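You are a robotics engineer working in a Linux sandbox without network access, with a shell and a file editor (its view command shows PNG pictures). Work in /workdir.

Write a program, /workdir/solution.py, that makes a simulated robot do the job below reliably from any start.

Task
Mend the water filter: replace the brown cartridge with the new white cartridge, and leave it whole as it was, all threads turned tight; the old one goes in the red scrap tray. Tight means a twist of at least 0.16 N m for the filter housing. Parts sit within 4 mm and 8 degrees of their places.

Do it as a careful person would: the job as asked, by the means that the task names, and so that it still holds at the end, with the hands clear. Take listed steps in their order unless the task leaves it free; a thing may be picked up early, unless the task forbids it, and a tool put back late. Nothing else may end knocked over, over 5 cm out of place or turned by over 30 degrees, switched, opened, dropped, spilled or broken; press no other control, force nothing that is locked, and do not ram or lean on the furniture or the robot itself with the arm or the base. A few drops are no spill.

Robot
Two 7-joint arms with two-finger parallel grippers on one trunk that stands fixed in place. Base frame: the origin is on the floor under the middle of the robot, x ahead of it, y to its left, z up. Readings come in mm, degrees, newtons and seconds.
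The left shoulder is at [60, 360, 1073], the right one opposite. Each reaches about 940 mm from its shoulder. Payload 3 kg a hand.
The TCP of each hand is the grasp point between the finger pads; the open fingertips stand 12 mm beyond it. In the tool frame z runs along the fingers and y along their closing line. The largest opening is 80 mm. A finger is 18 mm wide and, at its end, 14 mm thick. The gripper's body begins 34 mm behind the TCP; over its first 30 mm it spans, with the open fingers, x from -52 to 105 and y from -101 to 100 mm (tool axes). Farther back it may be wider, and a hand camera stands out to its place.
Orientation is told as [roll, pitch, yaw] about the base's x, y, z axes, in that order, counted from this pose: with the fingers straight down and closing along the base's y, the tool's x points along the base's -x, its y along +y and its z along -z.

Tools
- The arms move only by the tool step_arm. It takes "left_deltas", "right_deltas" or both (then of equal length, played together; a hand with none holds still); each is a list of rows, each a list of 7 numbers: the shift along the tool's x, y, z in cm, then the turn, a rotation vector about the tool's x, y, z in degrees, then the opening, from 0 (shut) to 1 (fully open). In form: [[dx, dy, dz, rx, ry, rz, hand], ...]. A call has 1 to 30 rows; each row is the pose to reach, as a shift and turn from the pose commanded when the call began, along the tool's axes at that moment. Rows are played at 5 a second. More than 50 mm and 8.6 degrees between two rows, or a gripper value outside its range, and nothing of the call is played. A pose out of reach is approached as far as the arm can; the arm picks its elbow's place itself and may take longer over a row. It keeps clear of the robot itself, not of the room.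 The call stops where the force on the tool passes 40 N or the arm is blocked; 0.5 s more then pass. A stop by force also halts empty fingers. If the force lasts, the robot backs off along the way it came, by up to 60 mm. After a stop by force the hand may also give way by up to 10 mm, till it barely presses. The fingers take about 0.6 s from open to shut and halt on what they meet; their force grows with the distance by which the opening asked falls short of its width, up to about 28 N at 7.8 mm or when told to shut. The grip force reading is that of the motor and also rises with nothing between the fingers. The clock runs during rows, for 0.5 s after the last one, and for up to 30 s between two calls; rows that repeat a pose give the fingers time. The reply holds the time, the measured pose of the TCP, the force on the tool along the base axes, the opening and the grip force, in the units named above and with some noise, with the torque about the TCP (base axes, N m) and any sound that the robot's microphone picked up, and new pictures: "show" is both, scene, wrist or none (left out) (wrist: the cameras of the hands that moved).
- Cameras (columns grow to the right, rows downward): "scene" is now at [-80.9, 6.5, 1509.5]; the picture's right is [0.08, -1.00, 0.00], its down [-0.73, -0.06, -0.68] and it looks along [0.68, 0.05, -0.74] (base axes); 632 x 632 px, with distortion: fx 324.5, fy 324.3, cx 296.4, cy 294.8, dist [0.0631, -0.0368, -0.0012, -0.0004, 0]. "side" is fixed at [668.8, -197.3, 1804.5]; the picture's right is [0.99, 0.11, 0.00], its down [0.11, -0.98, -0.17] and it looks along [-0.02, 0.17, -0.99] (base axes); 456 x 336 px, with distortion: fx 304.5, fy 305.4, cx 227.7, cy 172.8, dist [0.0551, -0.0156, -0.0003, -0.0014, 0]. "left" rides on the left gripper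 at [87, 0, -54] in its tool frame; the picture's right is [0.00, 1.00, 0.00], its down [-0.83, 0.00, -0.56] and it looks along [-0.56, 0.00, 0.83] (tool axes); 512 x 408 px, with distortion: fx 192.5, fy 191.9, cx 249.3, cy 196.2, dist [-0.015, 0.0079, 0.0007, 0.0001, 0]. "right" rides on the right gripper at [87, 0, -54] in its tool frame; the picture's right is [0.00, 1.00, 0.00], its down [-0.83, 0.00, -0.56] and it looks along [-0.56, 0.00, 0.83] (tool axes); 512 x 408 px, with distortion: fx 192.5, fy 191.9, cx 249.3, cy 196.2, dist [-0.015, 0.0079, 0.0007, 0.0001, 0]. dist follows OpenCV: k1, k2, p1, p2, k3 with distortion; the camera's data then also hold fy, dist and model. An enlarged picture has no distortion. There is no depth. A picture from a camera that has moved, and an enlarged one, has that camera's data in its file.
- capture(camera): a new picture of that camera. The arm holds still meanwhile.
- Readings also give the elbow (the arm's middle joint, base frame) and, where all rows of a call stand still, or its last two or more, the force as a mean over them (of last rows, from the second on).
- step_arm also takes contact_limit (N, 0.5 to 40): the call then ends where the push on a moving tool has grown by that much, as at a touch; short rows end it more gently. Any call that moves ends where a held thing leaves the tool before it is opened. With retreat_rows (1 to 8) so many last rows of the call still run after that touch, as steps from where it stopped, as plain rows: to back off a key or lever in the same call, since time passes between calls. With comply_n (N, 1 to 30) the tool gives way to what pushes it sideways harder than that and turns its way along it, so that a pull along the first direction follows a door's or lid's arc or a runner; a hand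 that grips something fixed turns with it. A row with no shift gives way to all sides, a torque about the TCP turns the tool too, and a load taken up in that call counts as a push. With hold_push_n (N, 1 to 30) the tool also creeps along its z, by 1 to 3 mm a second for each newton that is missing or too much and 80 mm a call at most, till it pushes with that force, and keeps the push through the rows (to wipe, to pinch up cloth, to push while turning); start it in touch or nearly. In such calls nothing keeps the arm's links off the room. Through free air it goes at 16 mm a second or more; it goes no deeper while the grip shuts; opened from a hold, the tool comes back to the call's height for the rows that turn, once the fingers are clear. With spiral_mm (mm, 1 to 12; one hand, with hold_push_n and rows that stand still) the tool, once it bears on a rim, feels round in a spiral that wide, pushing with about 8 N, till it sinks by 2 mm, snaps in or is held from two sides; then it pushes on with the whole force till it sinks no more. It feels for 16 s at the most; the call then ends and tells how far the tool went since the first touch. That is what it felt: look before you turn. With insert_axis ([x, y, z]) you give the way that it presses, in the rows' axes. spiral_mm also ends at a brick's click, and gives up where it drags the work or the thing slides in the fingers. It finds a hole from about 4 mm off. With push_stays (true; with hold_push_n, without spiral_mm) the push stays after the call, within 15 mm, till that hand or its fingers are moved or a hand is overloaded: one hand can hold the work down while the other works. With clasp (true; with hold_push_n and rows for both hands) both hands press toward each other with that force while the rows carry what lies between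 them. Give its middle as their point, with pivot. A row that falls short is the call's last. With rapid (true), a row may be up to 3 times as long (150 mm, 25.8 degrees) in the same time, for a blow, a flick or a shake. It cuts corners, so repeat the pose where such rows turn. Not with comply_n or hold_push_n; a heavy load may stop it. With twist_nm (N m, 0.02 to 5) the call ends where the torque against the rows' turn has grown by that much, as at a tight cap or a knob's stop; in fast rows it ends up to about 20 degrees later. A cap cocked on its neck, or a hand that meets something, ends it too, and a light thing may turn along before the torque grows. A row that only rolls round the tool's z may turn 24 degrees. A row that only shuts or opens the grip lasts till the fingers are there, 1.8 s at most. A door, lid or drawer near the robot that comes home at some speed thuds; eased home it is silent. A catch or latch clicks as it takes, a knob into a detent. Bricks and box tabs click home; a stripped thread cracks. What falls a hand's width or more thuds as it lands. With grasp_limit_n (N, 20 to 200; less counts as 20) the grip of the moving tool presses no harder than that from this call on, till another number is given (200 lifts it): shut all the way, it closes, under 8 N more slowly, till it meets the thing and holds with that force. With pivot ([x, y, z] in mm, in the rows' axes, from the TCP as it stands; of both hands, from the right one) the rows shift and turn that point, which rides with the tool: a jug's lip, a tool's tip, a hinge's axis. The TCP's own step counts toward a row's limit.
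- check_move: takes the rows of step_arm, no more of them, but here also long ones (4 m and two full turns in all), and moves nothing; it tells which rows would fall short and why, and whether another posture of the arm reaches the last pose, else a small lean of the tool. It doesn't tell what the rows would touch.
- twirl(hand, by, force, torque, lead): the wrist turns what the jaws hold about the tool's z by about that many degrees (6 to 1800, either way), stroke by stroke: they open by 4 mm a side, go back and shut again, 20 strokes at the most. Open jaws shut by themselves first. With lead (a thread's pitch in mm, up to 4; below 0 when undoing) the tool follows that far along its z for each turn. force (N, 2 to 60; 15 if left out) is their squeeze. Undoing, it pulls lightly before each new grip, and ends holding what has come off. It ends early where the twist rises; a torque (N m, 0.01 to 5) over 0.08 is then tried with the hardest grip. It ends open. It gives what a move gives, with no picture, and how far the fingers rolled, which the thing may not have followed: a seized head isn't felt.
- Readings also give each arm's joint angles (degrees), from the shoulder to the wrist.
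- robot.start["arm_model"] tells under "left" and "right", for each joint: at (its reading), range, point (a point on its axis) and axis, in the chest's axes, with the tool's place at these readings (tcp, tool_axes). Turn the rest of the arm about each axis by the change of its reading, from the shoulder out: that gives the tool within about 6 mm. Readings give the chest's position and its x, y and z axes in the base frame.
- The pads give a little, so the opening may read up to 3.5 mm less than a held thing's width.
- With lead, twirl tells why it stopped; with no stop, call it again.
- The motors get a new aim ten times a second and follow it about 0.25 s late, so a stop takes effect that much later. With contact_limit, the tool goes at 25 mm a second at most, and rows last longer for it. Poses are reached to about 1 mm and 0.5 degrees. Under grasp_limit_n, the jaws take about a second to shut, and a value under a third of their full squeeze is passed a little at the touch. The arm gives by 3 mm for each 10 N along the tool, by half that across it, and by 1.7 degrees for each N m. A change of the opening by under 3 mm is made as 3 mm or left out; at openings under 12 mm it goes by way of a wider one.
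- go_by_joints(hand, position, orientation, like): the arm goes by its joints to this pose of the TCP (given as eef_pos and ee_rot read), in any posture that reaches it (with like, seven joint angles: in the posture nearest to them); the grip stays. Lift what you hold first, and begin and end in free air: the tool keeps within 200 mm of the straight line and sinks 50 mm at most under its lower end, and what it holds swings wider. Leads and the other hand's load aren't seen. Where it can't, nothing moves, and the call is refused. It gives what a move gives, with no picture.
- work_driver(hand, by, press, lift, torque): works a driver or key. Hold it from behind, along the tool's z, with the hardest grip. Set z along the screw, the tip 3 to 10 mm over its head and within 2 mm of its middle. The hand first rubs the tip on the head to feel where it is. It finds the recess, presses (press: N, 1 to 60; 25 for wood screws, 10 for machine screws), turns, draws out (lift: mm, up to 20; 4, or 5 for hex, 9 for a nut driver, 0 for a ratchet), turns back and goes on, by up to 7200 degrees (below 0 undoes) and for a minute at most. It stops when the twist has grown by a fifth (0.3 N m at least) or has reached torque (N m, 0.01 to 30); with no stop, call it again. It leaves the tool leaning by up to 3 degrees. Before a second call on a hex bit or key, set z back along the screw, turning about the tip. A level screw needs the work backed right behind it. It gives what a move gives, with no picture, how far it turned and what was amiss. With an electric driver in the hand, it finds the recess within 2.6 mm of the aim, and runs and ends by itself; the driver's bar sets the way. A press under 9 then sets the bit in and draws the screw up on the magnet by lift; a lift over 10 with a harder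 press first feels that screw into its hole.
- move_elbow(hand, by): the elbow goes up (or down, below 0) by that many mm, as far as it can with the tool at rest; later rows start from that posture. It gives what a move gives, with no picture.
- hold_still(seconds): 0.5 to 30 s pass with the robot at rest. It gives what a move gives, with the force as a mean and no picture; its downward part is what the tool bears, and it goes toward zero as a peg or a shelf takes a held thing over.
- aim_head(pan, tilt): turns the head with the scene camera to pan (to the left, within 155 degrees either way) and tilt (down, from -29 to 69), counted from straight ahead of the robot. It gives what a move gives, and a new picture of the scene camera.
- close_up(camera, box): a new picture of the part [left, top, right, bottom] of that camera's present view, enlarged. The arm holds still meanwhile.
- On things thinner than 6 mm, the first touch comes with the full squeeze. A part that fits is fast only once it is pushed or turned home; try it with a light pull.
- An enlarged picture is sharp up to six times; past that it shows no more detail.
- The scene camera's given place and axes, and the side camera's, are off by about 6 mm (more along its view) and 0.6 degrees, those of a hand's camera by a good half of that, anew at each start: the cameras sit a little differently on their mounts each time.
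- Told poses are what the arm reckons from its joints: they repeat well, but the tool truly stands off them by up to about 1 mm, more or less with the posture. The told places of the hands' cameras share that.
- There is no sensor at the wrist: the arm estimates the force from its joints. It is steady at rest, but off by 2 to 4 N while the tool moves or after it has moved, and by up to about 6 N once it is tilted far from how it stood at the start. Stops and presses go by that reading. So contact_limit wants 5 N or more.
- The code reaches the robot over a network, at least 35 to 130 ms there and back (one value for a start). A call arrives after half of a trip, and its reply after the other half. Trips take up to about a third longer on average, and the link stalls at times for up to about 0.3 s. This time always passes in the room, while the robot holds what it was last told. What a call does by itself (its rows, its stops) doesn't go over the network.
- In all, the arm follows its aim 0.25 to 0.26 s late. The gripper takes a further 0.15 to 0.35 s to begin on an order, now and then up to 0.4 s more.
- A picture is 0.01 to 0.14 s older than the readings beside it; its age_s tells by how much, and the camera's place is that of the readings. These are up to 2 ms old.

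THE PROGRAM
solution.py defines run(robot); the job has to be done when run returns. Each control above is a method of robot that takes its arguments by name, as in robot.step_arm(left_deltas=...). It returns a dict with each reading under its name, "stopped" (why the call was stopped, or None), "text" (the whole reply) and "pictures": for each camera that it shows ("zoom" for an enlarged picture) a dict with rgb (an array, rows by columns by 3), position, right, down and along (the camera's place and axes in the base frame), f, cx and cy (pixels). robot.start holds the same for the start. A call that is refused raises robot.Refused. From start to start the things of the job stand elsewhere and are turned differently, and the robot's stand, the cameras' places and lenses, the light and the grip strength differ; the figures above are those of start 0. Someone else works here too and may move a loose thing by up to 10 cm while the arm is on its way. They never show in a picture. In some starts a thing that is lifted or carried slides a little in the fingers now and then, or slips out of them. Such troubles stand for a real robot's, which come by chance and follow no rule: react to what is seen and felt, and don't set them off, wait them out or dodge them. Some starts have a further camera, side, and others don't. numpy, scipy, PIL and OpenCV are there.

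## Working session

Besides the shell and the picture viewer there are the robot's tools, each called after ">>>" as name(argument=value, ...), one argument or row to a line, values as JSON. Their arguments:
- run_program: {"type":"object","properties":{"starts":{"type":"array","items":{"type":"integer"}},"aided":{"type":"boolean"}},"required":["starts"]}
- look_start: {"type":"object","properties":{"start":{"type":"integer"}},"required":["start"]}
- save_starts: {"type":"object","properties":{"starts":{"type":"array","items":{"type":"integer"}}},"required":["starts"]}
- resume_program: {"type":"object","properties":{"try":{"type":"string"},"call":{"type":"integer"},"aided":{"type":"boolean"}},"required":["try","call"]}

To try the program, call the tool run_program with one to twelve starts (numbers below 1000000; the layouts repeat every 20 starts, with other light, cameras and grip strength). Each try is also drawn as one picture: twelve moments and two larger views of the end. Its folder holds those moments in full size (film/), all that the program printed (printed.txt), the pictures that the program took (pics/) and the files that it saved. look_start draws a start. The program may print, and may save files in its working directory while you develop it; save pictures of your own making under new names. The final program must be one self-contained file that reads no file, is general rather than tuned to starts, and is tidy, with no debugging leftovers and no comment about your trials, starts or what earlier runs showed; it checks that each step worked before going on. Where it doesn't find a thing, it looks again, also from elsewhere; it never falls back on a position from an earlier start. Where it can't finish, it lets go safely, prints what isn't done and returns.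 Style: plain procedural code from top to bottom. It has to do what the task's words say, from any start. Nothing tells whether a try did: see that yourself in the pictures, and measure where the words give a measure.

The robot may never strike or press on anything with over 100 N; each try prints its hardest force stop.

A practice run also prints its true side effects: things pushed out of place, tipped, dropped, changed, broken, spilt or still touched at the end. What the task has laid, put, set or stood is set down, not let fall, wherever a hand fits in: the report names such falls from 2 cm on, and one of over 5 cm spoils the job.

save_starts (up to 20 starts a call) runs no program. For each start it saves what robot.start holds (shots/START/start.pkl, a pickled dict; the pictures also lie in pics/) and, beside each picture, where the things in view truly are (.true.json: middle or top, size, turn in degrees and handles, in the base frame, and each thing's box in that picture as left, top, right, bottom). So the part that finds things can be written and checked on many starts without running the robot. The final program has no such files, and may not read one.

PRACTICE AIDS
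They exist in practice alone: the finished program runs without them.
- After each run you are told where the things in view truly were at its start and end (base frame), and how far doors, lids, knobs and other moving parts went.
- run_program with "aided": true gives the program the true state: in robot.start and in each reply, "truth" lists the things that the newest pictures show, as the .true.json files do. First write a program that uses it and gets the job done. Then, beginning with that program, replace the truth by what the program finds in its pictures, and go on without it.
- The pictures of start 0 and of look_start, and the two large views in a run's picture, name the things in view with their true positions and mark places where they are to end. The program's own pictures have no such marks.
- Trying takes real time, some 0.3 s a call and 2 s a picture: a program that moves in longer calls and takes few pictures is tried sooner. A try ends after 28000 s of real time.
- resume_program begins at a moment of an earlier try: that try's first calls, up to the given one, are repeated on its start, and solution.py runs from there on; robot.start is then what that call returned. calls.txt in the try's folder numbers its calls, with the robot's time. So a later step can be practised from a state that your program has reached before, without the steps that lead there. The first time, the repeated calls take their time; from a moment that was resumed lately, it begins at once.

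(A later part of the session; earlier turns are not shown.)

>>> run_program(
  starts=[200001,211103,222202,233300,244404,255505,266606,277707,288808,299909,311010,322111],
  aided=false,
)

```text
start 200001: the program ran to its end; ended at 343 s after 267 calls; force stops 0; side effects: none; picture: runs/032_start200001/film.png
truly, at the start (base frame, mm): water filter base middle [734.0, -31.0, 815.0], turned -98.0 degrees; white cartridge middle [754.0, 229.0, 811.0], turned -80.0 degrees; cartridge stopper middle [732.0, 15.0, 899.0], turned -98.0 degrees; filter housing middle [732.0, 15.0, 852.0], turned -98.0 degrees; brown cartridge middle [732.0, 15.0, 838.0], turned -98.0 degrees; filter scrap top [724.0, -345.0, 754.0], turned -106.0 degrees; teal tray middle [754.0, 229.0, 756.0], turned -80.0 degrees; red scrap tray middle [724.0, -345.0, 767.0], turned -106.0 degrees
truly, at the end (base frame, mm): water filter base middle [734.0, -30.0, 815.0], turned -98.0 degrees; white cartridge middle [732.0, 15.0, 838.0], turned -64.0 degrees; cartridge stopper middle [733.0, 15.0, 899.0], turned -127.0 degrees; filter housing middle [732.0, 15.0, 852.0], turned -11.0 degrees; brown cartridge middle [723.0, -345.0, 811.0], turned -127.0 degrees; filter scrap top [724.0, -344.0, 754.0], turned -106.0 degrees; red scrap tray middle [724.0, -344.0, 767.0], turned -106.0 degrees; teal tray middle [754.0, 229.0, 756.0], turned -80.0 degrees
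The housing is tight, at a twist of about 0.58 N m.
The filter is mended.

start 211103: the program ran to its end; ended at 377 s after 282 calls; force stops 0; side effects: none; picture: runs/032_start211103/film.png
truly, at the start (base frame, mm): water filter base middle [735.0, 8.0, 815.0], turned -93.0 degrees; white cartridge middle [714.0, 278.0, 811.0], turned -103.0 degrees; cartridge stopper middle [729.0, 52.0, 899.0], turned -93.0 degrees; filter housing middle [729.0, 52.0, 852.0], turned -93.0 degrees; brown cartridge middle [729.0, 52.0, 838.0], turned -93.0 degrees; filter scrap top [708.0, -236.0, 754.0], turned -71.0 degrees; red scrap tray middle [708.0, -236.0, 767.0], turned -71.0 degrees; teal tray middle [714.0, 278.0, 756.0], turned -103.0 degrees; water filter leaflet middle [959.0, -188.0, 883.0], turned -83.0 degrees
truly, at the end (base frame, mm): water filter base middle [737.0, 9.0, 815.0], turned -94.0 degrees; white cartridge middle [731.0, 54.0, 838.0], turned -74.0 degrees; cartridge stopper middle [732.0, 54.0, 899.0], turned -124.0 degrees; filter housing middle [732.0, 53.0, 852.0], turned -2.0 degrees; brown cartridge middle [706.0, -238.0, 811.0], turned -120.0 degrees; filter scrap top [708.0, -236.0, 754.0], turned -71.0 degrees; red scrap tray middle [708.0, -236.0, 767.0], turned -71.0 degrees; teal tray middle [714.0, 278.0, 756.0], turned -103.0 degrees
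Could not put the old cartridge in the red tray: the old cartridge slipped out.
The housing is tight, at a twist of about 0.37 N m.
The filter is mended.

start 222202: the program ran to its end; ended at 334 s after 259 calls; force stops 0; side effects: none; picture: runs/032_start222202/film.png
truly, at the start (base frame, mm): water filter base middle [676.0, -76.0, 815.0], turned -156.0 degrees; white cartridge middle [696.0, 169.0, 811.0], turned -78.0 degrees; cartridge stopper middle [713.0, -50.0, 899.0], turned -156.0 degrees; filter housing middle [713.0, -50.0, 852.0], turned -156.0 degrees; brown cartridge middle [713.0, -50.0, 838.0], turned -156.0 degrees; filter scrap top [671.0, -323.0, 754.0], turned -66.0 degrees; red scrap tray middle [671.0, -323.0, 767.0], turned -66.0 degrees; teal tray middle [696.0, 169.0, 756.0], turned -78.0 degrees
truly, at the end (base frame, mm): water filter base middle [675.0, -73.0, 815.0], turned -159.0 degrees; white cartridge middle [714.0, -50.0, 838.0], turned -65.0 degrees; cartridge stopper middle [714.0, -50.0, 899.0], turned -158.0 degrees; filter housing middle [713.0, -49.0, 852.0], turned -65.0 degrees; brown cartridge middle [671.0, -323.0, 811.0], turned -156.0 degrees; filter scrap top [671.0, -323.0, 754.0], turned -66.0 degrees; red scrap tray middle [671.0, -323.0, 767.0], turned -66.0 degrees; teal tray middle [696.0, 169.0, 756.0], turned -78.0 degrees
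The housing is tight, at a twist of about 0.86 N m.
The filter is mended.

start 233300: the program ran to its end; ended at 352 s after 270 calls; force stops 0; side effects: none; picture: runs/032_start233300/film.png
truly, at the start (base frame, mm): water filter base middle [635.0, -18.0, 815.0], turned -76.0 degrees; white cartridge middle [685.0, 276.0, 811.0], turned -65.0 degrees; cartridge stopper middle [616.0, 23.0, 899.0], turned -76.0 degrees; filter housing middle [616.0, 23.0, 852.0], turned -76.0 degrees; brown cartridge middle [616.0, 23.0, 838.0], turned -76.0 degrees; filter scrap top [674.0, -308.0, 754.0], turned -71.0 degrees; red scrap tray middle [674.0, -308.0, 767.0], turned -71.0 degrees; teal tray middle [685.0, 276.0, 756.0], turned -65.0 degrees
truly, at the end (base frame, mm): water filter base middle [635.0, -18.0, 815.0], turned -77.0 degrees; white cartridge middle [616.0, 23.0, 838.0], turned -81.0 degrees; cartridge stopper middle [616.0, 23.0, 899.0], turned -62.0 degrees; filter housing middle [616.0, 23.0, 852.0], turned 20.0 degrees; brown cartridge middle [671.0, -309.0, 811.0], turned -60.0 degrees; filter scrap top [674.0, -308.0, 754.0], turned -71.0 degrees; red scrap tray middle [674.0, -308.0, 767.0], turned -71.0 degrees; teal tray middle [685.0, 276.0, 756.0], turned -65.0 degrees
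The housing is tight, at a twist of about 0.65 N m.
The filter is mended.

start 244404: the program ran to its end; ended at 366 s after 270 calls; force stops 0; side effects: none; picture: runs/032_start244404/film.png
truly, at the start (base frame, mm): water filter base middle [545.0, -48.0, 815.0], turned -76.0 degrees; white cartridge middle [578.0, 260.0, 811.0], turned -63.0 degrees; cartridge stopper middle [526.0, -7.0, 899.0], turned -76.0 degrees; filter housing middle [526.0, -7.0, 852.0], turned -76.0 degrees; brown cartridge middle [526.0, -7.0, 838.0], turned -76.0 degrees; filter scrap top [561.0, -287.0, 754.0], turned -82.0 degrees; red scrap tray middle [561.0, -287.0, 767.0], turned -82.0 degrees; teal tray middle [578.0, 260.0, 756.0], turned -63.0 degrees
truly, at the end (base frame, mm): water filter base middle [544.0, -48.0, 815.0], turned -78.0 degrees; white cartridge middle [526.0, -6.0, 838.0], turned -61.0 degrees; cartridge stopper middle [526.0, -7.0, 899.0], turned -53.0 degrees; filter housing middle [526.0, -6.0, 852.0], turned 20.0 degrees; brown cartridge middle [559.0, -288.0, 811.0], turned -60.0 degrees; filter scrap top [562.0, -286.0, 754.0], turned -82.0 degrees; teal tray middle [578.0, 260.0, 756.0], turned -63.0 degrees; red scrap tray middle [562.0, -286.0, 767.0], turned -82.0 degrees
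Could not set the new cartridge on the filter: the new cartridge slipped out.
The housing is tight, at a twist of about 0.65 N m.
The filter is mended.

start 255505: the program ran to its end; ended at 343 s after 262 calls; force stops 0; side effects: none; picture: runs/032_start255505/film.png
truly, at the start (base frame, mm): water filter base middle [669.0, 41.0, 815.0], turned -107.0 degrees; white cartridge middle [683.0, 320.0, 811.0], turned -104.0 degrees; cartridge stopper middle [674.0, 86.0, 899.0], turned -107.0 degrees; filter housing middle [674.0, 86.0, 852.0], turned -107.0 degrees; brown cartridge middle [674.0, 86.0, 838.0], turned -107.0 degrees; filter scrap top [680.0, -213.0, 754.0], turned -99.0 degrees; red scrap tray middle [680.0, -213.0, 767.0], turned -99.0 degrees; water filter leaflet middle [903.0, -161.0, 883.0], turned -95.0 degrees; teal tray middle [683.0, 320.0, 756.0], turned -104.0 degrees
truly, at the end (base frame, mm): water filter base middle [669.0, 41.0, 815.0], turned -107.0 degrees; white cartridge middle [675.0, 86.0, 838.0], turned -74.0 degrees; cartridge stopper middle [674.0, 86.0, 899.0], turned -122.0 degrees; filter housing middle [674.0, 86.0, 852.0], turned -7.0 degrees; brown cartridge middle [679.0, -213.0, 811.0], turned -121.0 degrees; filter scrap top [680.0, -213.0, 754.0], turned -99.0 degrees; red scrap tray middle [680.0, -213.0, 767.0], turned -99.0 degrees; teal tray middle [683.0, 320.0, 756.0], turned -104.0 degrees
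The housing is tight, at a twist of about 0.31 N m.
The filter is mended.

start 266606: the program ran to its end; ended at 389 s after 287 calls; force stops 0; side effects: none; picture: runs/032_start266606/film.png
truly, at the start (base frame, mm): water filter base middle [578.0, 17.0, 815.0], turned -73.0 degrees; white cartridge middle [613.0, 339.0, 811.0], turned -105.0 degrees; cartridge stopper middle [557.0, 57.0, 899.0], turned -73.0 degrees; filter housing middle [557.0, 57.0, 852.0], turned -73.0 degrees; brown cartridge middle [557.0, 57.0, 838.0], turned -73.0 degrees; filter scrap top [607.0, -232.0, 754.0], turned -77.0 degrees; water filter leaflet middle [822.0, -159.0, 883.0], turned -87.0 degrees; red scrap tray middle [607.0, -232.0, 767.0], turned -77.0 degrees; teal tray middle [613.0, 339.0, 756.0], turned -105.0 degrees
truly, at the end (base frame, mm): water filter base middle [578.0, 17.0, 815.0], turned -74.0 degrees; white cartridge middle [558.0, 58.0, 838.0], turned -91.0 degrees; cartridge stopper middle [558.0, 58.0, 899.0], turned -54.0 degrees; filter housing middle [558.0, 58.0, 852.0], turned 23.0 degrees; brown cartridge middle [606.0, -232.0, 811.0], turned -60.0 degrees; filter scrap top [607.0, -232.0, 754.0], turned -77.0 degrees; teal tray middle [613.0, 339.0, 756.0], turned -105.0 degrees; red scrap tray middle [607.0, -232.0, 767.0], turned -77.0 degrees; water filter leaflet middle [822.0, -159.0, 883.0], turned -87.0 degrees
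Could not put the old cartridge in the red tray: the old cartridge slipped out.
Could not put the old cartridge in the red tray: the old cartridge slipped out.
The housing is tight, at a twist of about 0.56 N m.
The filter is mended.

start 277707: the program ran to its end; ended at 357 s after 268 calls; force stops 0; side effects: none; picture: runs/032_start277707/film.png
truly, at the start (base frame, mm): water filter base middle [633.0, 103.0, 815.0], turned -74.0 degrees; white cartridge middle [635.0, 354.0, 811.0], turned -74.0 degrees; cartridge stopper middle [612.0, 144.0, 899.0], turned -74.0 degrees; filter housing middle [612.0, 144.0, 852.0], turned -74.0 degrees; brown cartridge middle [612.0, 144.0, 838.0], turned -74.0 degrees; filter scrap top [610.0, -193.0, 754.0], turned -76.0 degrees; red scrap tray middle [610.0, -193.0, 767.0], turned -76.0 degrees; teal tray middle [635.0, 354.0, 756.0], turned -74.0 degrees
truly, at the end (base frame, mm): water filter base middle [633.0, 103.0, 815.0], turned -75.0 degrees; white cartridge middle [614.0, 145.0, 838.0], turned -75.0 degrees; cartridge stopper middle [614.0, 144.0, 899.0], turned -63.0 degrees; filter housing middle [614.0, 144.0, 852.0], turned 19.0 degrees; brown cartridge middle [609.0, -194.0, 811.0], turned -60.0 degrees; filter scrap top [610.0, -193.0, 754.0], turned -76.0 degrees; red scrap tray middle [610.0, -193.0, 767.0], turned -76.0 degrees; teal tray middle [635.0, 354.0, 756.0], turned -74.0 degrees
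The housing is tight, at a twist of about 0.59 N m.
The filter is mended.

start 288808: the program ran to its end; ended at 355 s after 279 calls; force stops 0; side effects: none; picture: runs/032_start288808/film.png
truly, at the start (base frame, mm): water filter base middle [609.0, 3.0, 815.0], turned -119.0 degrees; white cartridge middle [650.0, 301.0, 811.0], turned -104.0 degrees; cartridge stopper middle [623.0, 46.0, 899.0], turned -119.0 degrees; filter housing middle [623.0, 46.0, 852.0], turned -119.0 degrees; brown cartridge middle [623.0, 46.0, 838.0], turned -119.0 degrees; filter scrap top [591.0, -229.0, 754.0], turned -85.0 degrees; red scrap tray middle [591.0, -229.0, 767.0], turned -85.0 degrees; water filter leaflet middle [904.0, -143.0, 883.0], turned -85.0 degrees; teal tray middle [650.0, 301.0, 756.0], turned -104.0 degrees
truly, at the end (base frame, mm): water filter base middle [610.0, 3.0, 815.0], turned -120.0 degrees; white cartridge middle [624.0, 46.0, 838.0], turned -91.0 degrees; cartridge stopper middle [624.0, 46.0, 899.0], turned -124.0 degrees; filter housing middle [625.0, 46.0, 852.0], turned -24.0 degrees; brown cartridge middle [591.0, -231.0, 811.0], turned -119.0 degrees; filter scrap top [591.0, -228.0, 754.0], turned -85.0 degrees; teal tray middle [650.0, 301.0, 756.0], turned -104.0 degrees; red scrap tray middle [591.0, -228.0, 767.0], turned -85.0 degrees
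The housing is tight, at a twist of about 0.63 N m.
The filter is mended.

start 299909: the program ran to its end; ended at 350 s after 264 calls; force stops 0; side effects: none; picture: runs/032_start299909/film.png
truly, at the start (base frame, mm): water filter base middle [669.0, 36.0, 815.0], turned -50.0 degrees; white cartridge middle [655.0, 330.0, 811.0], turned -102.0 degrees; cartridge stopper middle [633.0, 65.0, 899.0], turned -50.0 degrees; filter housing middle [633.0, 65.0, 852.0], turned -50.0 degrees; brown cartridge middle [633.0, 65.0, 838.0], turned -50.0 degrees; filter scrap top [667.0, -205.0, 754.0], turned -92.0 degrees; red scrap tray middle [667.0, -205.0, 767.0], turned -92.0 degrees; teal tray middle [655.0, 330.0, 756.0], turned -102.0 degrees
truly, at the end (base frame, mm): water filter base middle [668.0, 36.0, 815.0], turned -53.0 degrees; white cartridge middle [635.0, 66.0, 838.0], turned -106.0 degrees; cartridge stopper middle [635.0, 66.0, 899.0], turned -54.0 degrees; filter housing middle [634.0, 66.0, 852.0], turned 42.0 degrees; brown cartridge middle [663.0, -206.0, 811.0], turned -50.0 degrees; filter scrap top [667.0, -205.0, 754.0], turned -92.0 degrees; teal tray middle [655.0, 330.0, 756.0], turned -102.0 degrees; red scrap tray middle [667.0, -205.0, 767.0], turned -92.0 degrees
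The housing is tight, at a twist of about 0.86 N m.
The filter is mended.

start 311010: the program ran to its end; ended at 347 s after 261 calls; force stops 0; side effects: none; picture: runs/032_start311010/film.png
truly, at the start (base frame, mm): water filter base middle [450.0, -56.0, 815.0], turned -73.0 degrees; white cartridge middle [507.0, 262.0, 811.0], turned -98.0 degrees; cartridge stopper middle [428.0, -16.0, 899.0], turned -73.0 degrees; filter housing middle [428.0, -16.0, 852.0], turned -73.0 degrees; brown cartridge middle [428.0, -16.0, 838.0], turned -73.0 degrees; filter scrap top [462.0, -304.0, 754.0], turned -90.0 degrees; water filter leaflet middle [701.0, -232.0, 883.0], turned -88.0 degrees; red scrap tray middle [462.0, -304.0, 767.0], turned -90.0 degrees; teal tray middle [507.0, 262.0, 756.0], turned -98.0 degrees
truly, at the end (base frame, mm): water filter base middle [450.0, -55.0, 815.0], turned -72.0 degrees; white cartridge middle [429.0, -16.0, 838.0], turned -97.0 degrees; cartridge stopper middle [429.0, -16.0, 899.0], turned -57.0 degrees; filter housing middle [429.0, -15.0, 852.0], turned 20.0 degrees; brown cartridge middle [460.0, -304.0, 811.0], turned -58.0 degrees; filter scrap top [463.0, -304.0, 754.0], turned -90.0 degrees; water filter leaflet middle [701.0, -232.0, 883.0], turned -88.0 degrees; teal tray middle [507.0, 262.0, 756.0], turned -98.0 degrees; red scrap tray middle [463.0, -304.0, 767.0], turned -90.0 degrees
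The housing is tight, at a twist of about 0.50 N m.
The filter is mended.

start 322111: the program ran to its end; ended at 356 s after 260 calls; force stops 0; side effects: none; picture: runs/032_start322111/film.png
truly, at the start (base frame, mm): water filter base middle [704.0, -34.0, 815.0], turned -113.0 degrees; white cartridge middle [713.0, 206.0, 811.0], turned -90.0 degrees; cartridge stopper middle [714.0, 10.0, 899.0], turned -113.0 degrees; filter housing middle [714.0, 10.0, 852.0], turned -113.0 degrees; brown cartridge middle [714.0, 10.0, 838.0], turned -113.0 degrees; filter scrap top [702.0, -302.0, 754.0], turned -79.0 degrees; teal tray middle [713.0, 206.0, 756.0], turned -90.0 degrees; red scrap tray middle [702.0, -302.0, 767.0], turned -79.0 degrees
truly, at the end (base frame, mm): water filter base middle [705.0, -35.0, 815.0], turned -116.0 degrees; white cartridge middle [718.0, 8.0, 838.0], turned -93.0 degrees; cartridge stopper middle [717.0, 8.0, 899.0], turned -130.0 degrees; filter housing middle [717.0, 9.0, 852.0], turned -20.0 degrees; brown cartridge middle [699.0, -303.0, 811.0], turned -127.0 degrees; filter scrap top [703.0, -302.0, 754.0], turned -79.0 degrees; red scrap tray middle [703.0, -302.0, 767.0], turned -79.0 degrees; teal tray middle [713.0, 206.0, 756.0], turned -90.0 degrees
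The housing is tight, at a twist of about 0.78 N m.
The filter is mended.
```

>>> run_program(
  starts=[400012,411113,422214,433315,444416,455517,466618,477719,488801,499903,511102,522214],
  aided=false,
)

```text
start 400012: the program ran to its end; ended at 336 s after 258 calls; force stops 0; side effects: none; picture: runs/033_start400012/film.png
truly, at the start (base frame, mm): water filter base middle [564.0, 12.0, 815.0], turned -100.0 degrees; white cartridge middle [618.0, 296.0, 811.0], turned -122.0 degrees; cartridge stopper middle [563.0, 57.0, 899.0], turned -100.0 degrees; filter housing middle [563.0, 57.0, 852.0], turned -100.0 degrees; brown cartridge middle [563.0, 57.0, 838.0], turned -100.0 degrees; filter scrap top [563.0, -234.0, 754.0], turned -74.0 degrees; teal tray middle [618.0, 296.0, 756.0], turned -122.0 degrees; red scrap tray middle [563.0, -234.0, 767.0], turned -74.0 degrees; water filter leaflet middle [788.0, -171.0, 883.0], turned -86.0 degrees
truly, at the end (base frame, mm): water filter base middle [564.0, 13.0, 815.0], turned -99.0 degrees; white cartridge middle [562.0, 57.0, 838.0], turned -91.0 degrees; cartridge stopper middle [562.0, 58.0, 899.0], turned -83.0 degrees; filter housing middle [563.0, 58.0, 852.0], turned -1.0 degrees; brown cartridge middle [563.0, -235.0, 811.0], turned -115.0 degrees; filter scrap top [563.0, -234.0, 754.0], turned -74.0 degrees; red scrap tray middle [563.0, -234.0, 767.0], turned -74.0 degrees; teal tray middle [618.0, 296.0, 756.0], turned -122.0 degrees; water filter leaflet middle [788.0, -171.0, 883.0], turned -86.0 degrees
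The housing is tight, at a twist of about 0.59 N m.
The filter is mended.

start 411113: the program ran to its end; ended at 354 s after 253 calls; force stops 0; side effects: none; picture: runs/033_start411113/film.png
truly, at the start (base frame, mm): water filter base middle [641.0, 48.0, 815.0], turned -90.0 degrees; white cartridge middle [722.0, 331.0, 811.0], turned -69.0 degrees; cartridge stopper middle [632.0, 93.0, 899.0], turned -90.0 degrees; filter housing middle [632.0, 93.0, 852.0], turned -90.0 degrees; brown cartridge middle [632.0, 93.0, 838.0], turned -90.0 degrees; filter scrap top [652.0, -182.0, 754.0], turned -91.0 degrees; red scrap tray middle [652.0, -182.0, 767.0], turned -91.0 degrees; teal tray middle [722.0, 331.0, 756.0], turned -69.0 degrees; water filter leaflet middle [914.0, -146.0, 883.0], turned -109.0 degrees
truly, at the end (base frame, mm): water filter base middle [641.0, 49.0, 815.0], turned -91.0 degrees; white cartridge middle [633.0, 94.0, 838.0], turned -55.0 degrees; cartridge stopper middle [633.0, 94.0, 899.0], turned -58.0 degrees; filter housing middle [633.0, 93.0, 852.0], turned 6.0 degrees; brown cartridge middle [652.0, -182.0, 811.0], turned -60.0 degrees; filter scrap top [653.0, -182.0, 754.0], turned -91.0 degrees; red scrap tray middle [653.0, -182.0, 767.0], turned -91.0 degrees; teal tray middle [722.0, 331.0, 756.0], turned -69.0 degrees
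The housing is tight, at a twist of about 0.66 N m.
The filter is mended.

start 422214: the program ran to its end; ended at 346 s after 260 calls; force stops 0; side effects: none; picture: runs/033_start422214/film.png
truly, at the start (base frame, mm): water filter base middle [731.0, 12.0, 815.0], turned -78.0 degrees; white cartridge middle [757.0, 330.0, 811.0], turned -87.0 degrees; cartridge stopper middle [713.0, 54.0, 899.0], turned -78.0 degrees; filter housing middle [713.0, 54.0, 852.0], turned -78.0 degrees; brown cartridge middle [713.0, 54.0, 838.0], turned -78.0 degrees; filter scrap top [705.0, -242.0, 754.0], turned -69.0 degrees; teal tray middle [757.0, 330.0, 756.0], turned -87.0 degrees; red scrap tray middle [705.0, -242.0, 767.0], turned -69.0 degrees
truly, at the end (base frame, mm): water filter base middle [732.0, 14.0, 815.0], turned -77.0 degrees; white cartridge middle [714.0, 56.0, 838.0], turned -71.0 degrees; cartridge stopper middle [714.0, 56.0, 899.0], turned -47.0 degrees; filter housing middle [714.0, 55.0, 852.0], turned 21.0 degrees; brown cartridge middle [701.0, -242.0, 811.0], turned -62.0 degrees; filter scrap top [705.0, -242.0, 754.0], turned -69.0 degrees; red scrap tray middle [705.0, -242.0, 767.0], turned -69.0 degrees; teal tray middle [757.0, 330.0, 756.0], turned -87.0 degrees
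The housing is tight, at a twist of about 0.44 N m.
The filter is mended.

start 433315: the program ran to its end; ended at 345 s after 256 calls; force stops 0; side effects: none; picture: runs/033_start433315/film.png
truly, at the start (base frame, mm): water filter base middle [568.0, 51.0, 815.0], turned -58.0 degrees; white cartridge middle [615.0, 300.0, 811.0], turned -108.0 degrees; cartridge stopper middle [537.0, 85.0, 899.0], turned -58.0 degrees; filter housing middle [537.0, 85.0, 852.0], turned -58.0 degrees; brown cartridge middle [537.0, 85.0, 838.0], turned -58.0 degrees; filter scrap top [617.0, -221.0, 754.0], turned -70.0 degrees; red scrap tray middle [617.0, -221.0, 767.0], turned -70.0 degrees; water filter leaflet middle [821.0, -179.0, 883.0], turned -88.0 degrees; teal tray middle [615.0, 300.0, 756.0], turned -108.0 degrees
truly, at the end (base frame, mm): water filter base middle [568.0, 52.0, 815.0], turned -58.0 degrees; white cartridge middle [538.0, 86.0, 838.0], turned -109.0 degrees; cartridge stopper middle [537.0, 87.0, 899.0], turned -58.0 degrees; filter housing middle [538.0, 86.0, 852.0], turned 40.0 degrees; brown cartridge middle [617.0, -223.0, 811.0], turned -58.0 degrees; filter scrap top [617.0, -221.0, 754.0], turned -70.0 degrees; red scrap tray middle [617.0, -221.0, 767.0], turned -70.0 degrees; teal tray middle [615.0, 300.0, 756.0], turned -108.0 degrees; water filter leaflet middle [821.0, -179.0, 883.0], turned -88.0 degrees
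The housing is tight, at a twist of about 0.73 N m.
The filter is mended.

start 444416: the program ran to its end; ended at 360 s after 279 calls; force stops 0; side effects: none; picture: runs/033_start444416/film.png
truly, at the start (base frame, mm): water filter base middle [605.0, 17.0, 815.0], turned -127.0 degrees; white cartridge middle [637.0, 328.0, 811.0], turned -78.0 degrees; cartridge stopper middle [625.0, 57.0, 899.0], turned -127.0 degrees; filter housing middle [625.0, 57.0, 852.0], turned -127.0 degrees; brown cartridge middle [625.0, 57.0, 838.0], turned -127.0 degrees; filter scrap top [626.0, -230.0, 754.0], turned -73.0 degrees; teal tray middle [637.0, 328.0, 756.0], turned -78.0 degrees; red scrap tray middle [626.0, -230.0, 767.0], turned -73.0 degrees; water filter leaflet middle [905.0, -144.0, 883.0], turned -93.0 degrees
truly, at the end (base frame, mm): water filter base middle [605.0, 17.0, 815.0], turned -127.0 degrees; white cartridge middle [625.0, 57.0, 838.0], turned -81.0 degrees; cartridge stopper middle [625.0, 57.0, 899.0], turned -128.0 degrees; filter housing middle [625.0, 57.0, 852.0], turned -32.0 degrees; brown cartridge middle [623.0, -230.0, 811.0], turned -127.0 degrees; filter scrap top [626.0, -230.0, 754.0], turned -73.0 degrees; teal tray middle [637.0, 328.0, 756.0], turned -78.0 degrees; red scrap tray middle [626.0, -230.0, 767.0], turned -73.0 degrees
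Could not set the new cartridge on the filter: the new cartridge slipped out.
Could not set the new cartridge on the filter: the new cartridge slipped out.
The housing is tight, at a twist of about 0.46 N m.
The filter is mended.

start 455517: the program ran to its end; ended at 361 s after 281 calls; force stops 0; side effects: none; picture: runs/033_start455517/film.png
truly, at the start (base frame, mm): water filter base middle [724.0, 2.0, 815.0], turned -107.0 degrees; white cartridge middle [720.0, 287.0, 811.0], turned -127.0 degrees; cartridge stopper middle [729.0, 47.0, 899.0], turned -107.0 degrees; filter housing middle [729.0, 47.0, 852.0], turned -107.0 degrees; brown cartridge middle [729.0, 47.0, 838.0], turned -107.0 degrees; filter scrap top [690.0, -279.0, 754.0], turned -107.0 degrees; teal tray middle [720.0, 287.0, 756.0], turned -127.0 degrees; red scrap tray middle [690.0, -279.0, 767.0], turned -107.0 degrees
truly, at the end (base frame, mm): water filter base middle [723.0, 3.0, 815.0], turned -109.0 degrees; white cartridge middle [729.0, 48.0, 838.0], turned -99.0 degrees; cartridge stopper middle [730.0, 48.0, 899.0], turned -124.0 degrees; filter housing middle [729.0, 48.0, 852.0], turned -12.0 degrees; brown cartridge middle [689.0, -279.0, 811.0], turned -120.0 degrees; filter scrap top [691.0, -279.0, 754.0], turned -107.0 degrees; red scrap tray middle [691.0, -279.0, 767.0], turned -107.0 degrees; teal tray middle [720.0, 287.0, 756.0], turned -127.0 degrees
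Could not put the old cartridge in the red tray: the old cartridge slipped out.
The housing is tight, at a twist of about 0.65 N m.
The filter is mended.

start 466618: the program ran to its end; ended at 362 s after 271 calls; force stops 0; side effects: none; picture: runs/033_start466618/film.png
truly, at the start (base frame, mm): water filter base middle [545.0, 36.0, 815.0], turned -96.0 degrees; white cartridge middle [599.0, 259.0, 811.0], turned -87.0 degrees; cartridge stopper middle [541.0, 81.0, 899.0], turned -96.0 degrees; filter housing middle [541.0, 81.0, 852.0], turned -96.0 degrees; brown cartridge middle [541.0, 81.0, 838.0], turned -96.0 degrees; filter scrap top [568.0, -235.0, 754.0], turned -73.0 degrees; water filter leaflet middle [799.0, -211.0, 883.0], turned -86.0 degrees; teal tray middle [599.0, 259.0, 756.0], turned -87.0 degrees; red scrap tray middle [568.0, -235.0, 767.0], turned -73.0 degrees
truly, at the end (base frame, mm): water filter base middle [546.0, 36.0, 815.0], turned -97.0 degrees; white cartridge middle [543.0, 81.0, 838.0], turned -89.0 degrees; cartridge stopper middle [542.0, 81.0, 899.0], turned -127.0 degrees; filter housing middle [542.0, 81.0, 852.0], turned -1.0 degrees; brown cartridge middle [566.0, -238.0, 811.0], turned -125.0 degrees; filter scrap top [569.0, -235.0, 754.0], turned -73.0 degrees; red scrap tray middle [569.0, -235.0, 767.0], turned -73.0 degrees; water filter leaflet middle [799.0, -211.0, 883.0], turned -86.0 degrees; teal tray middle [599.0, 259.0, 756.0], turned -87.0 degrees
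The housing is tight, at a twist of about 0.61 N m.
The filter is mended.

start 477719: the program ran to its end; ended at 362 s after 273 calls; force stops 0; side effects: none; picture: runs/033_start477719/film.png
truly, at the start (base frame, mm): water filter base middle [673.0, 75.0, 815.0], turned -106.0 degrees; white cartridge middle [676.0, 326.0, 811.0], turned -108.0 degrees; cartridge stopper middle [677.0, 120.0, 899.0], turned -106.0 degrees; filter housing middle [677.0, 120.0, 852.0], turned -106.0 degrees; brown cartridge middle [677.0, 120.0, 838.0], turned -106.0 degrees; filter scrap top [657.0, -218.0, 754.0], turned -90.0 degrees; teal tray middle [676.0, 326.0, 756.0], turned -108.0 degrees; red scrap tray middle [657.0, -218.0, 767.0], turned -90.0 degrees
truly, at the end (base frame, mm): water filter base middle [670.0, 75.0, 815.0], turned -108.0 degrees; white cartridge middle [676.0, 121.0, 838.0], turned -95.0 degrees; cartridge stopper middle [676.0, 121.0, 899.0], turned -124.0 degrees; filter housing middle [676.0, 120.0, 852.0], turned -10.0 degrees; brown cartridge middle [655.0, -218.0, 811.0], turned -120.0 degrees; filter scrap top [657.0, -218.0, 754.0], turned -90.0 degrees; red scrap tray middle [657.0, -218.0, 767.0], turned -90.0 degrees; teal tray middle [676.0, 326.0, 756.0], turned -108.0 degrees
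The housing is tight, at a twist of about 0.66 N m.
The filter is mended.

start 488801: the program ran to its end; ended at 357 s after 275 calls; force stops 0; side effects: none; picture: runs/033_start488801/film.png
truly, at the start (base frame, mm): water filter base middle [734.0, -31.0, 815.0], turned -98.0 degrees; white cartridge middle [754.0, 229.0, 811.0], turned -80.0 degrees; cartridge stopper middle [732.0, 14.0, 899.0], turned -98.0 degrees; filter housing middle [732.0, 14.0, 852.0], turned -98.0 degrees; brown cartridge middle [732.0, 14.0, 838.0], turned -98.0 degrees; filter scrap top [724.0, -345.0, 754.0], turned -106.0 degrees; teal tray middle [754.0, 229.0, 756.0], turned -80.0 degrees; red scrap tray middle [724.0, -345.0, 767.0], turned -106.0 degrees
truly, at the end (base frame, mm): water filter base middle [733.0, -30.0, 815.0], turned -98.0 degrees; white cartridge middle [731.0, 15.0, 838.0], turned -64.0 degrees; cartridge stopper middle [731.0, 15.0, 899.0], turned -96.0 degrees; filter housing middle [731.0, 15.0, 852.0], turned -2.0 degrees; brown cartridge middle [722.0, -343.0, 811.0], turned -127.0 degrees; filter scrap top [724.0, -345.0, 754.0], turned -106.0 degrees; red scrap tray middle [724.0, -345.0, 767.0], turned -106.0 degrees; teal tray middle [754.0, 229.0, 756.0], turned -80.0 degrees
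The housing is tight, at a twist of about 0.59 N m.
The filter is mended.

start 499903: the program ran to its end; ended at 337 s after 265 calls; force stops 0; side effects: none; picture: runs/033_start499903/film.png
truly, at the start (base frame, mm): water filter base middle [735.0, 8.0, 815.0], turned -93.0 degrees; white cartridge middle [714.0, 278.0, 811.0], turned -103.0 degrees; cartridge stopper middle [729.0, 52.0, 899.0], turned -93.0 degrees; filter housing middle [729.0, 52.0, 852.0], turned -93.0 degrees; brown cartridge middle [729.0, 52.0, 838.0], turned -93.0 degrees; filter scrap top [708.0, -236.0, 754.0], turned -71.0 degrees; teal tray middle [714.0, 278.0, 756.0], turned -103.0 degrees; red scrap tray middle [708.0, -236.0, 767.0], turned -71.0 degrees
truly, at the end (base frame, mm): water filter base middle [735.0, 8.0, 815.0], turned -96.0 degrees; white cartridge middle [732.0, 52.0, 838.0], turned -76.0 degrees; cartridge stopper middle [732.0, 52.0, 899.0], turned -125.0 degrees; filter housing middle [731.0, 53.0, 852.0], turned -1.0 degrees; brown cartridge middle [704.0, -238.0, 811.0], turned -62.0 degrees; filter scrap top [708.0, -236.0, 754.0], turned -71.0 degrees; red scrap tray middle [708.0, -236.0, 767.0], turned -71.0 degrees; teal tray middle [714.0, 278.0, 756.0], turned -103.0 degrees
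The housing is tight, at a twist of about 0.63 N m.
The filter is mended.

start 511102: the program ran to its end; ended at 357 s after 277 calls; force stops 0; side effects: none; picture: runs/033_start511102/film.png
truly, at the start (base frame, mm): water filter base middle [676.0, -76.0, 815.0], turned -156.0 degrees; white cartridge middle [696.0, 169.0, 811.0], turned -78.0 degrees; cartridge stopper middle [713.0, -50.0, 899.0], turned -156.0 degrees; filter housing middle [713.0, -50.0, 852.0], turned -156.0 degrees; brown cartridge middle [713.0, -50.0, 838.0], turned -156.0 degrees; filter scrap top [671.0, -323.0, 754.0], turned -66.0 degrees; red scrap tray middle [671.0, -323.0, 767.0], turned -66.0 degrees; teal tray middle [696.0, 169.0, 756.0], turned -78.0 degrees
truly, at the end (base frame, mm): water filter base middle [676.0, -74.0, 815.0], turned -158.0 degrees; white cartridge middle [714.0, -50.0, 838.0], turned -64.0 degrees; cartridge stopper middle [714.0, -50.0, 899.0], turned -143.0 degrees; filter housing middle [714.0, -50.0, 852.0], turned -62.0 degrees; brown cartridge middle [670.0, -324.0, 811.0], turned -156.0 degrees; filter scrap top [671.0, -323.0, 754.0], turned -66.0 degrees; red scrap tray middle [671.0, -323.0, 767.0], turned -66.0 degrees; teal tray middle [696.0, 169.0, 756.0], turned -78.0 degrees
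The housing is tight, at a twist of about 0.59 N m.
The filter is mended.

start 522214: the program ran to its end; ended at 356 s after 273 calls; force stops 0; side effects: none; picture: runs/033_start522214/film.png
truly, at the start (base frame, mm): water filter base middle [731.0, 12.0, 815.0], turned -78.0 degrees; white cartridge middle [757.0, 330.0, 811.0], turned -87.0 degrees; cartridge stopper middle [713.0, 54.0, 899.0], turned -78.0 degrees; filter housing middle [713.0, 54.0, 852.0], turned -78.0 degrees; brown cartridge middle [713.0, 54.0, 838.0], turned -78.0 degrees; filter scrap top [705.0, -242.0, 754.0], turned -69.0 degrees; red scrap tray middle [705.0, -242.0, 767.0], turned -69.0 degrees
truly, at the end (base frame, mm): water filter base middle [732.0, 12.0, 815.0], turned -79.0 degrees; white cartridge middle [715.0, 54.0, 838.0], turned -72.0 degrees; cartridge stopper middle [715.0, 54.0, 899.0], turned -49.0 degrees; filter housing middle [715.0, 54.0, 852.0], turned 20.0 degrees; brown cartridge middle [702.0, -243.0, 811.0], turned -63.0 degrees; filter scrap top [706.0, -242.0, 754.0], turned -69.0 degrees; red scrap tray middle [706.0, -242.0, 767.0], turned -69.0 degrees; teal tray middle [757.0, 330.0, 756.0], turned -87.0 degrees
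The housing is tight, at a twist of about 0.58 N m.
The filter is mended.
```

```bash
cd /workdir; cmp solution.py final_v2.py && echo same
```

```text
same
```

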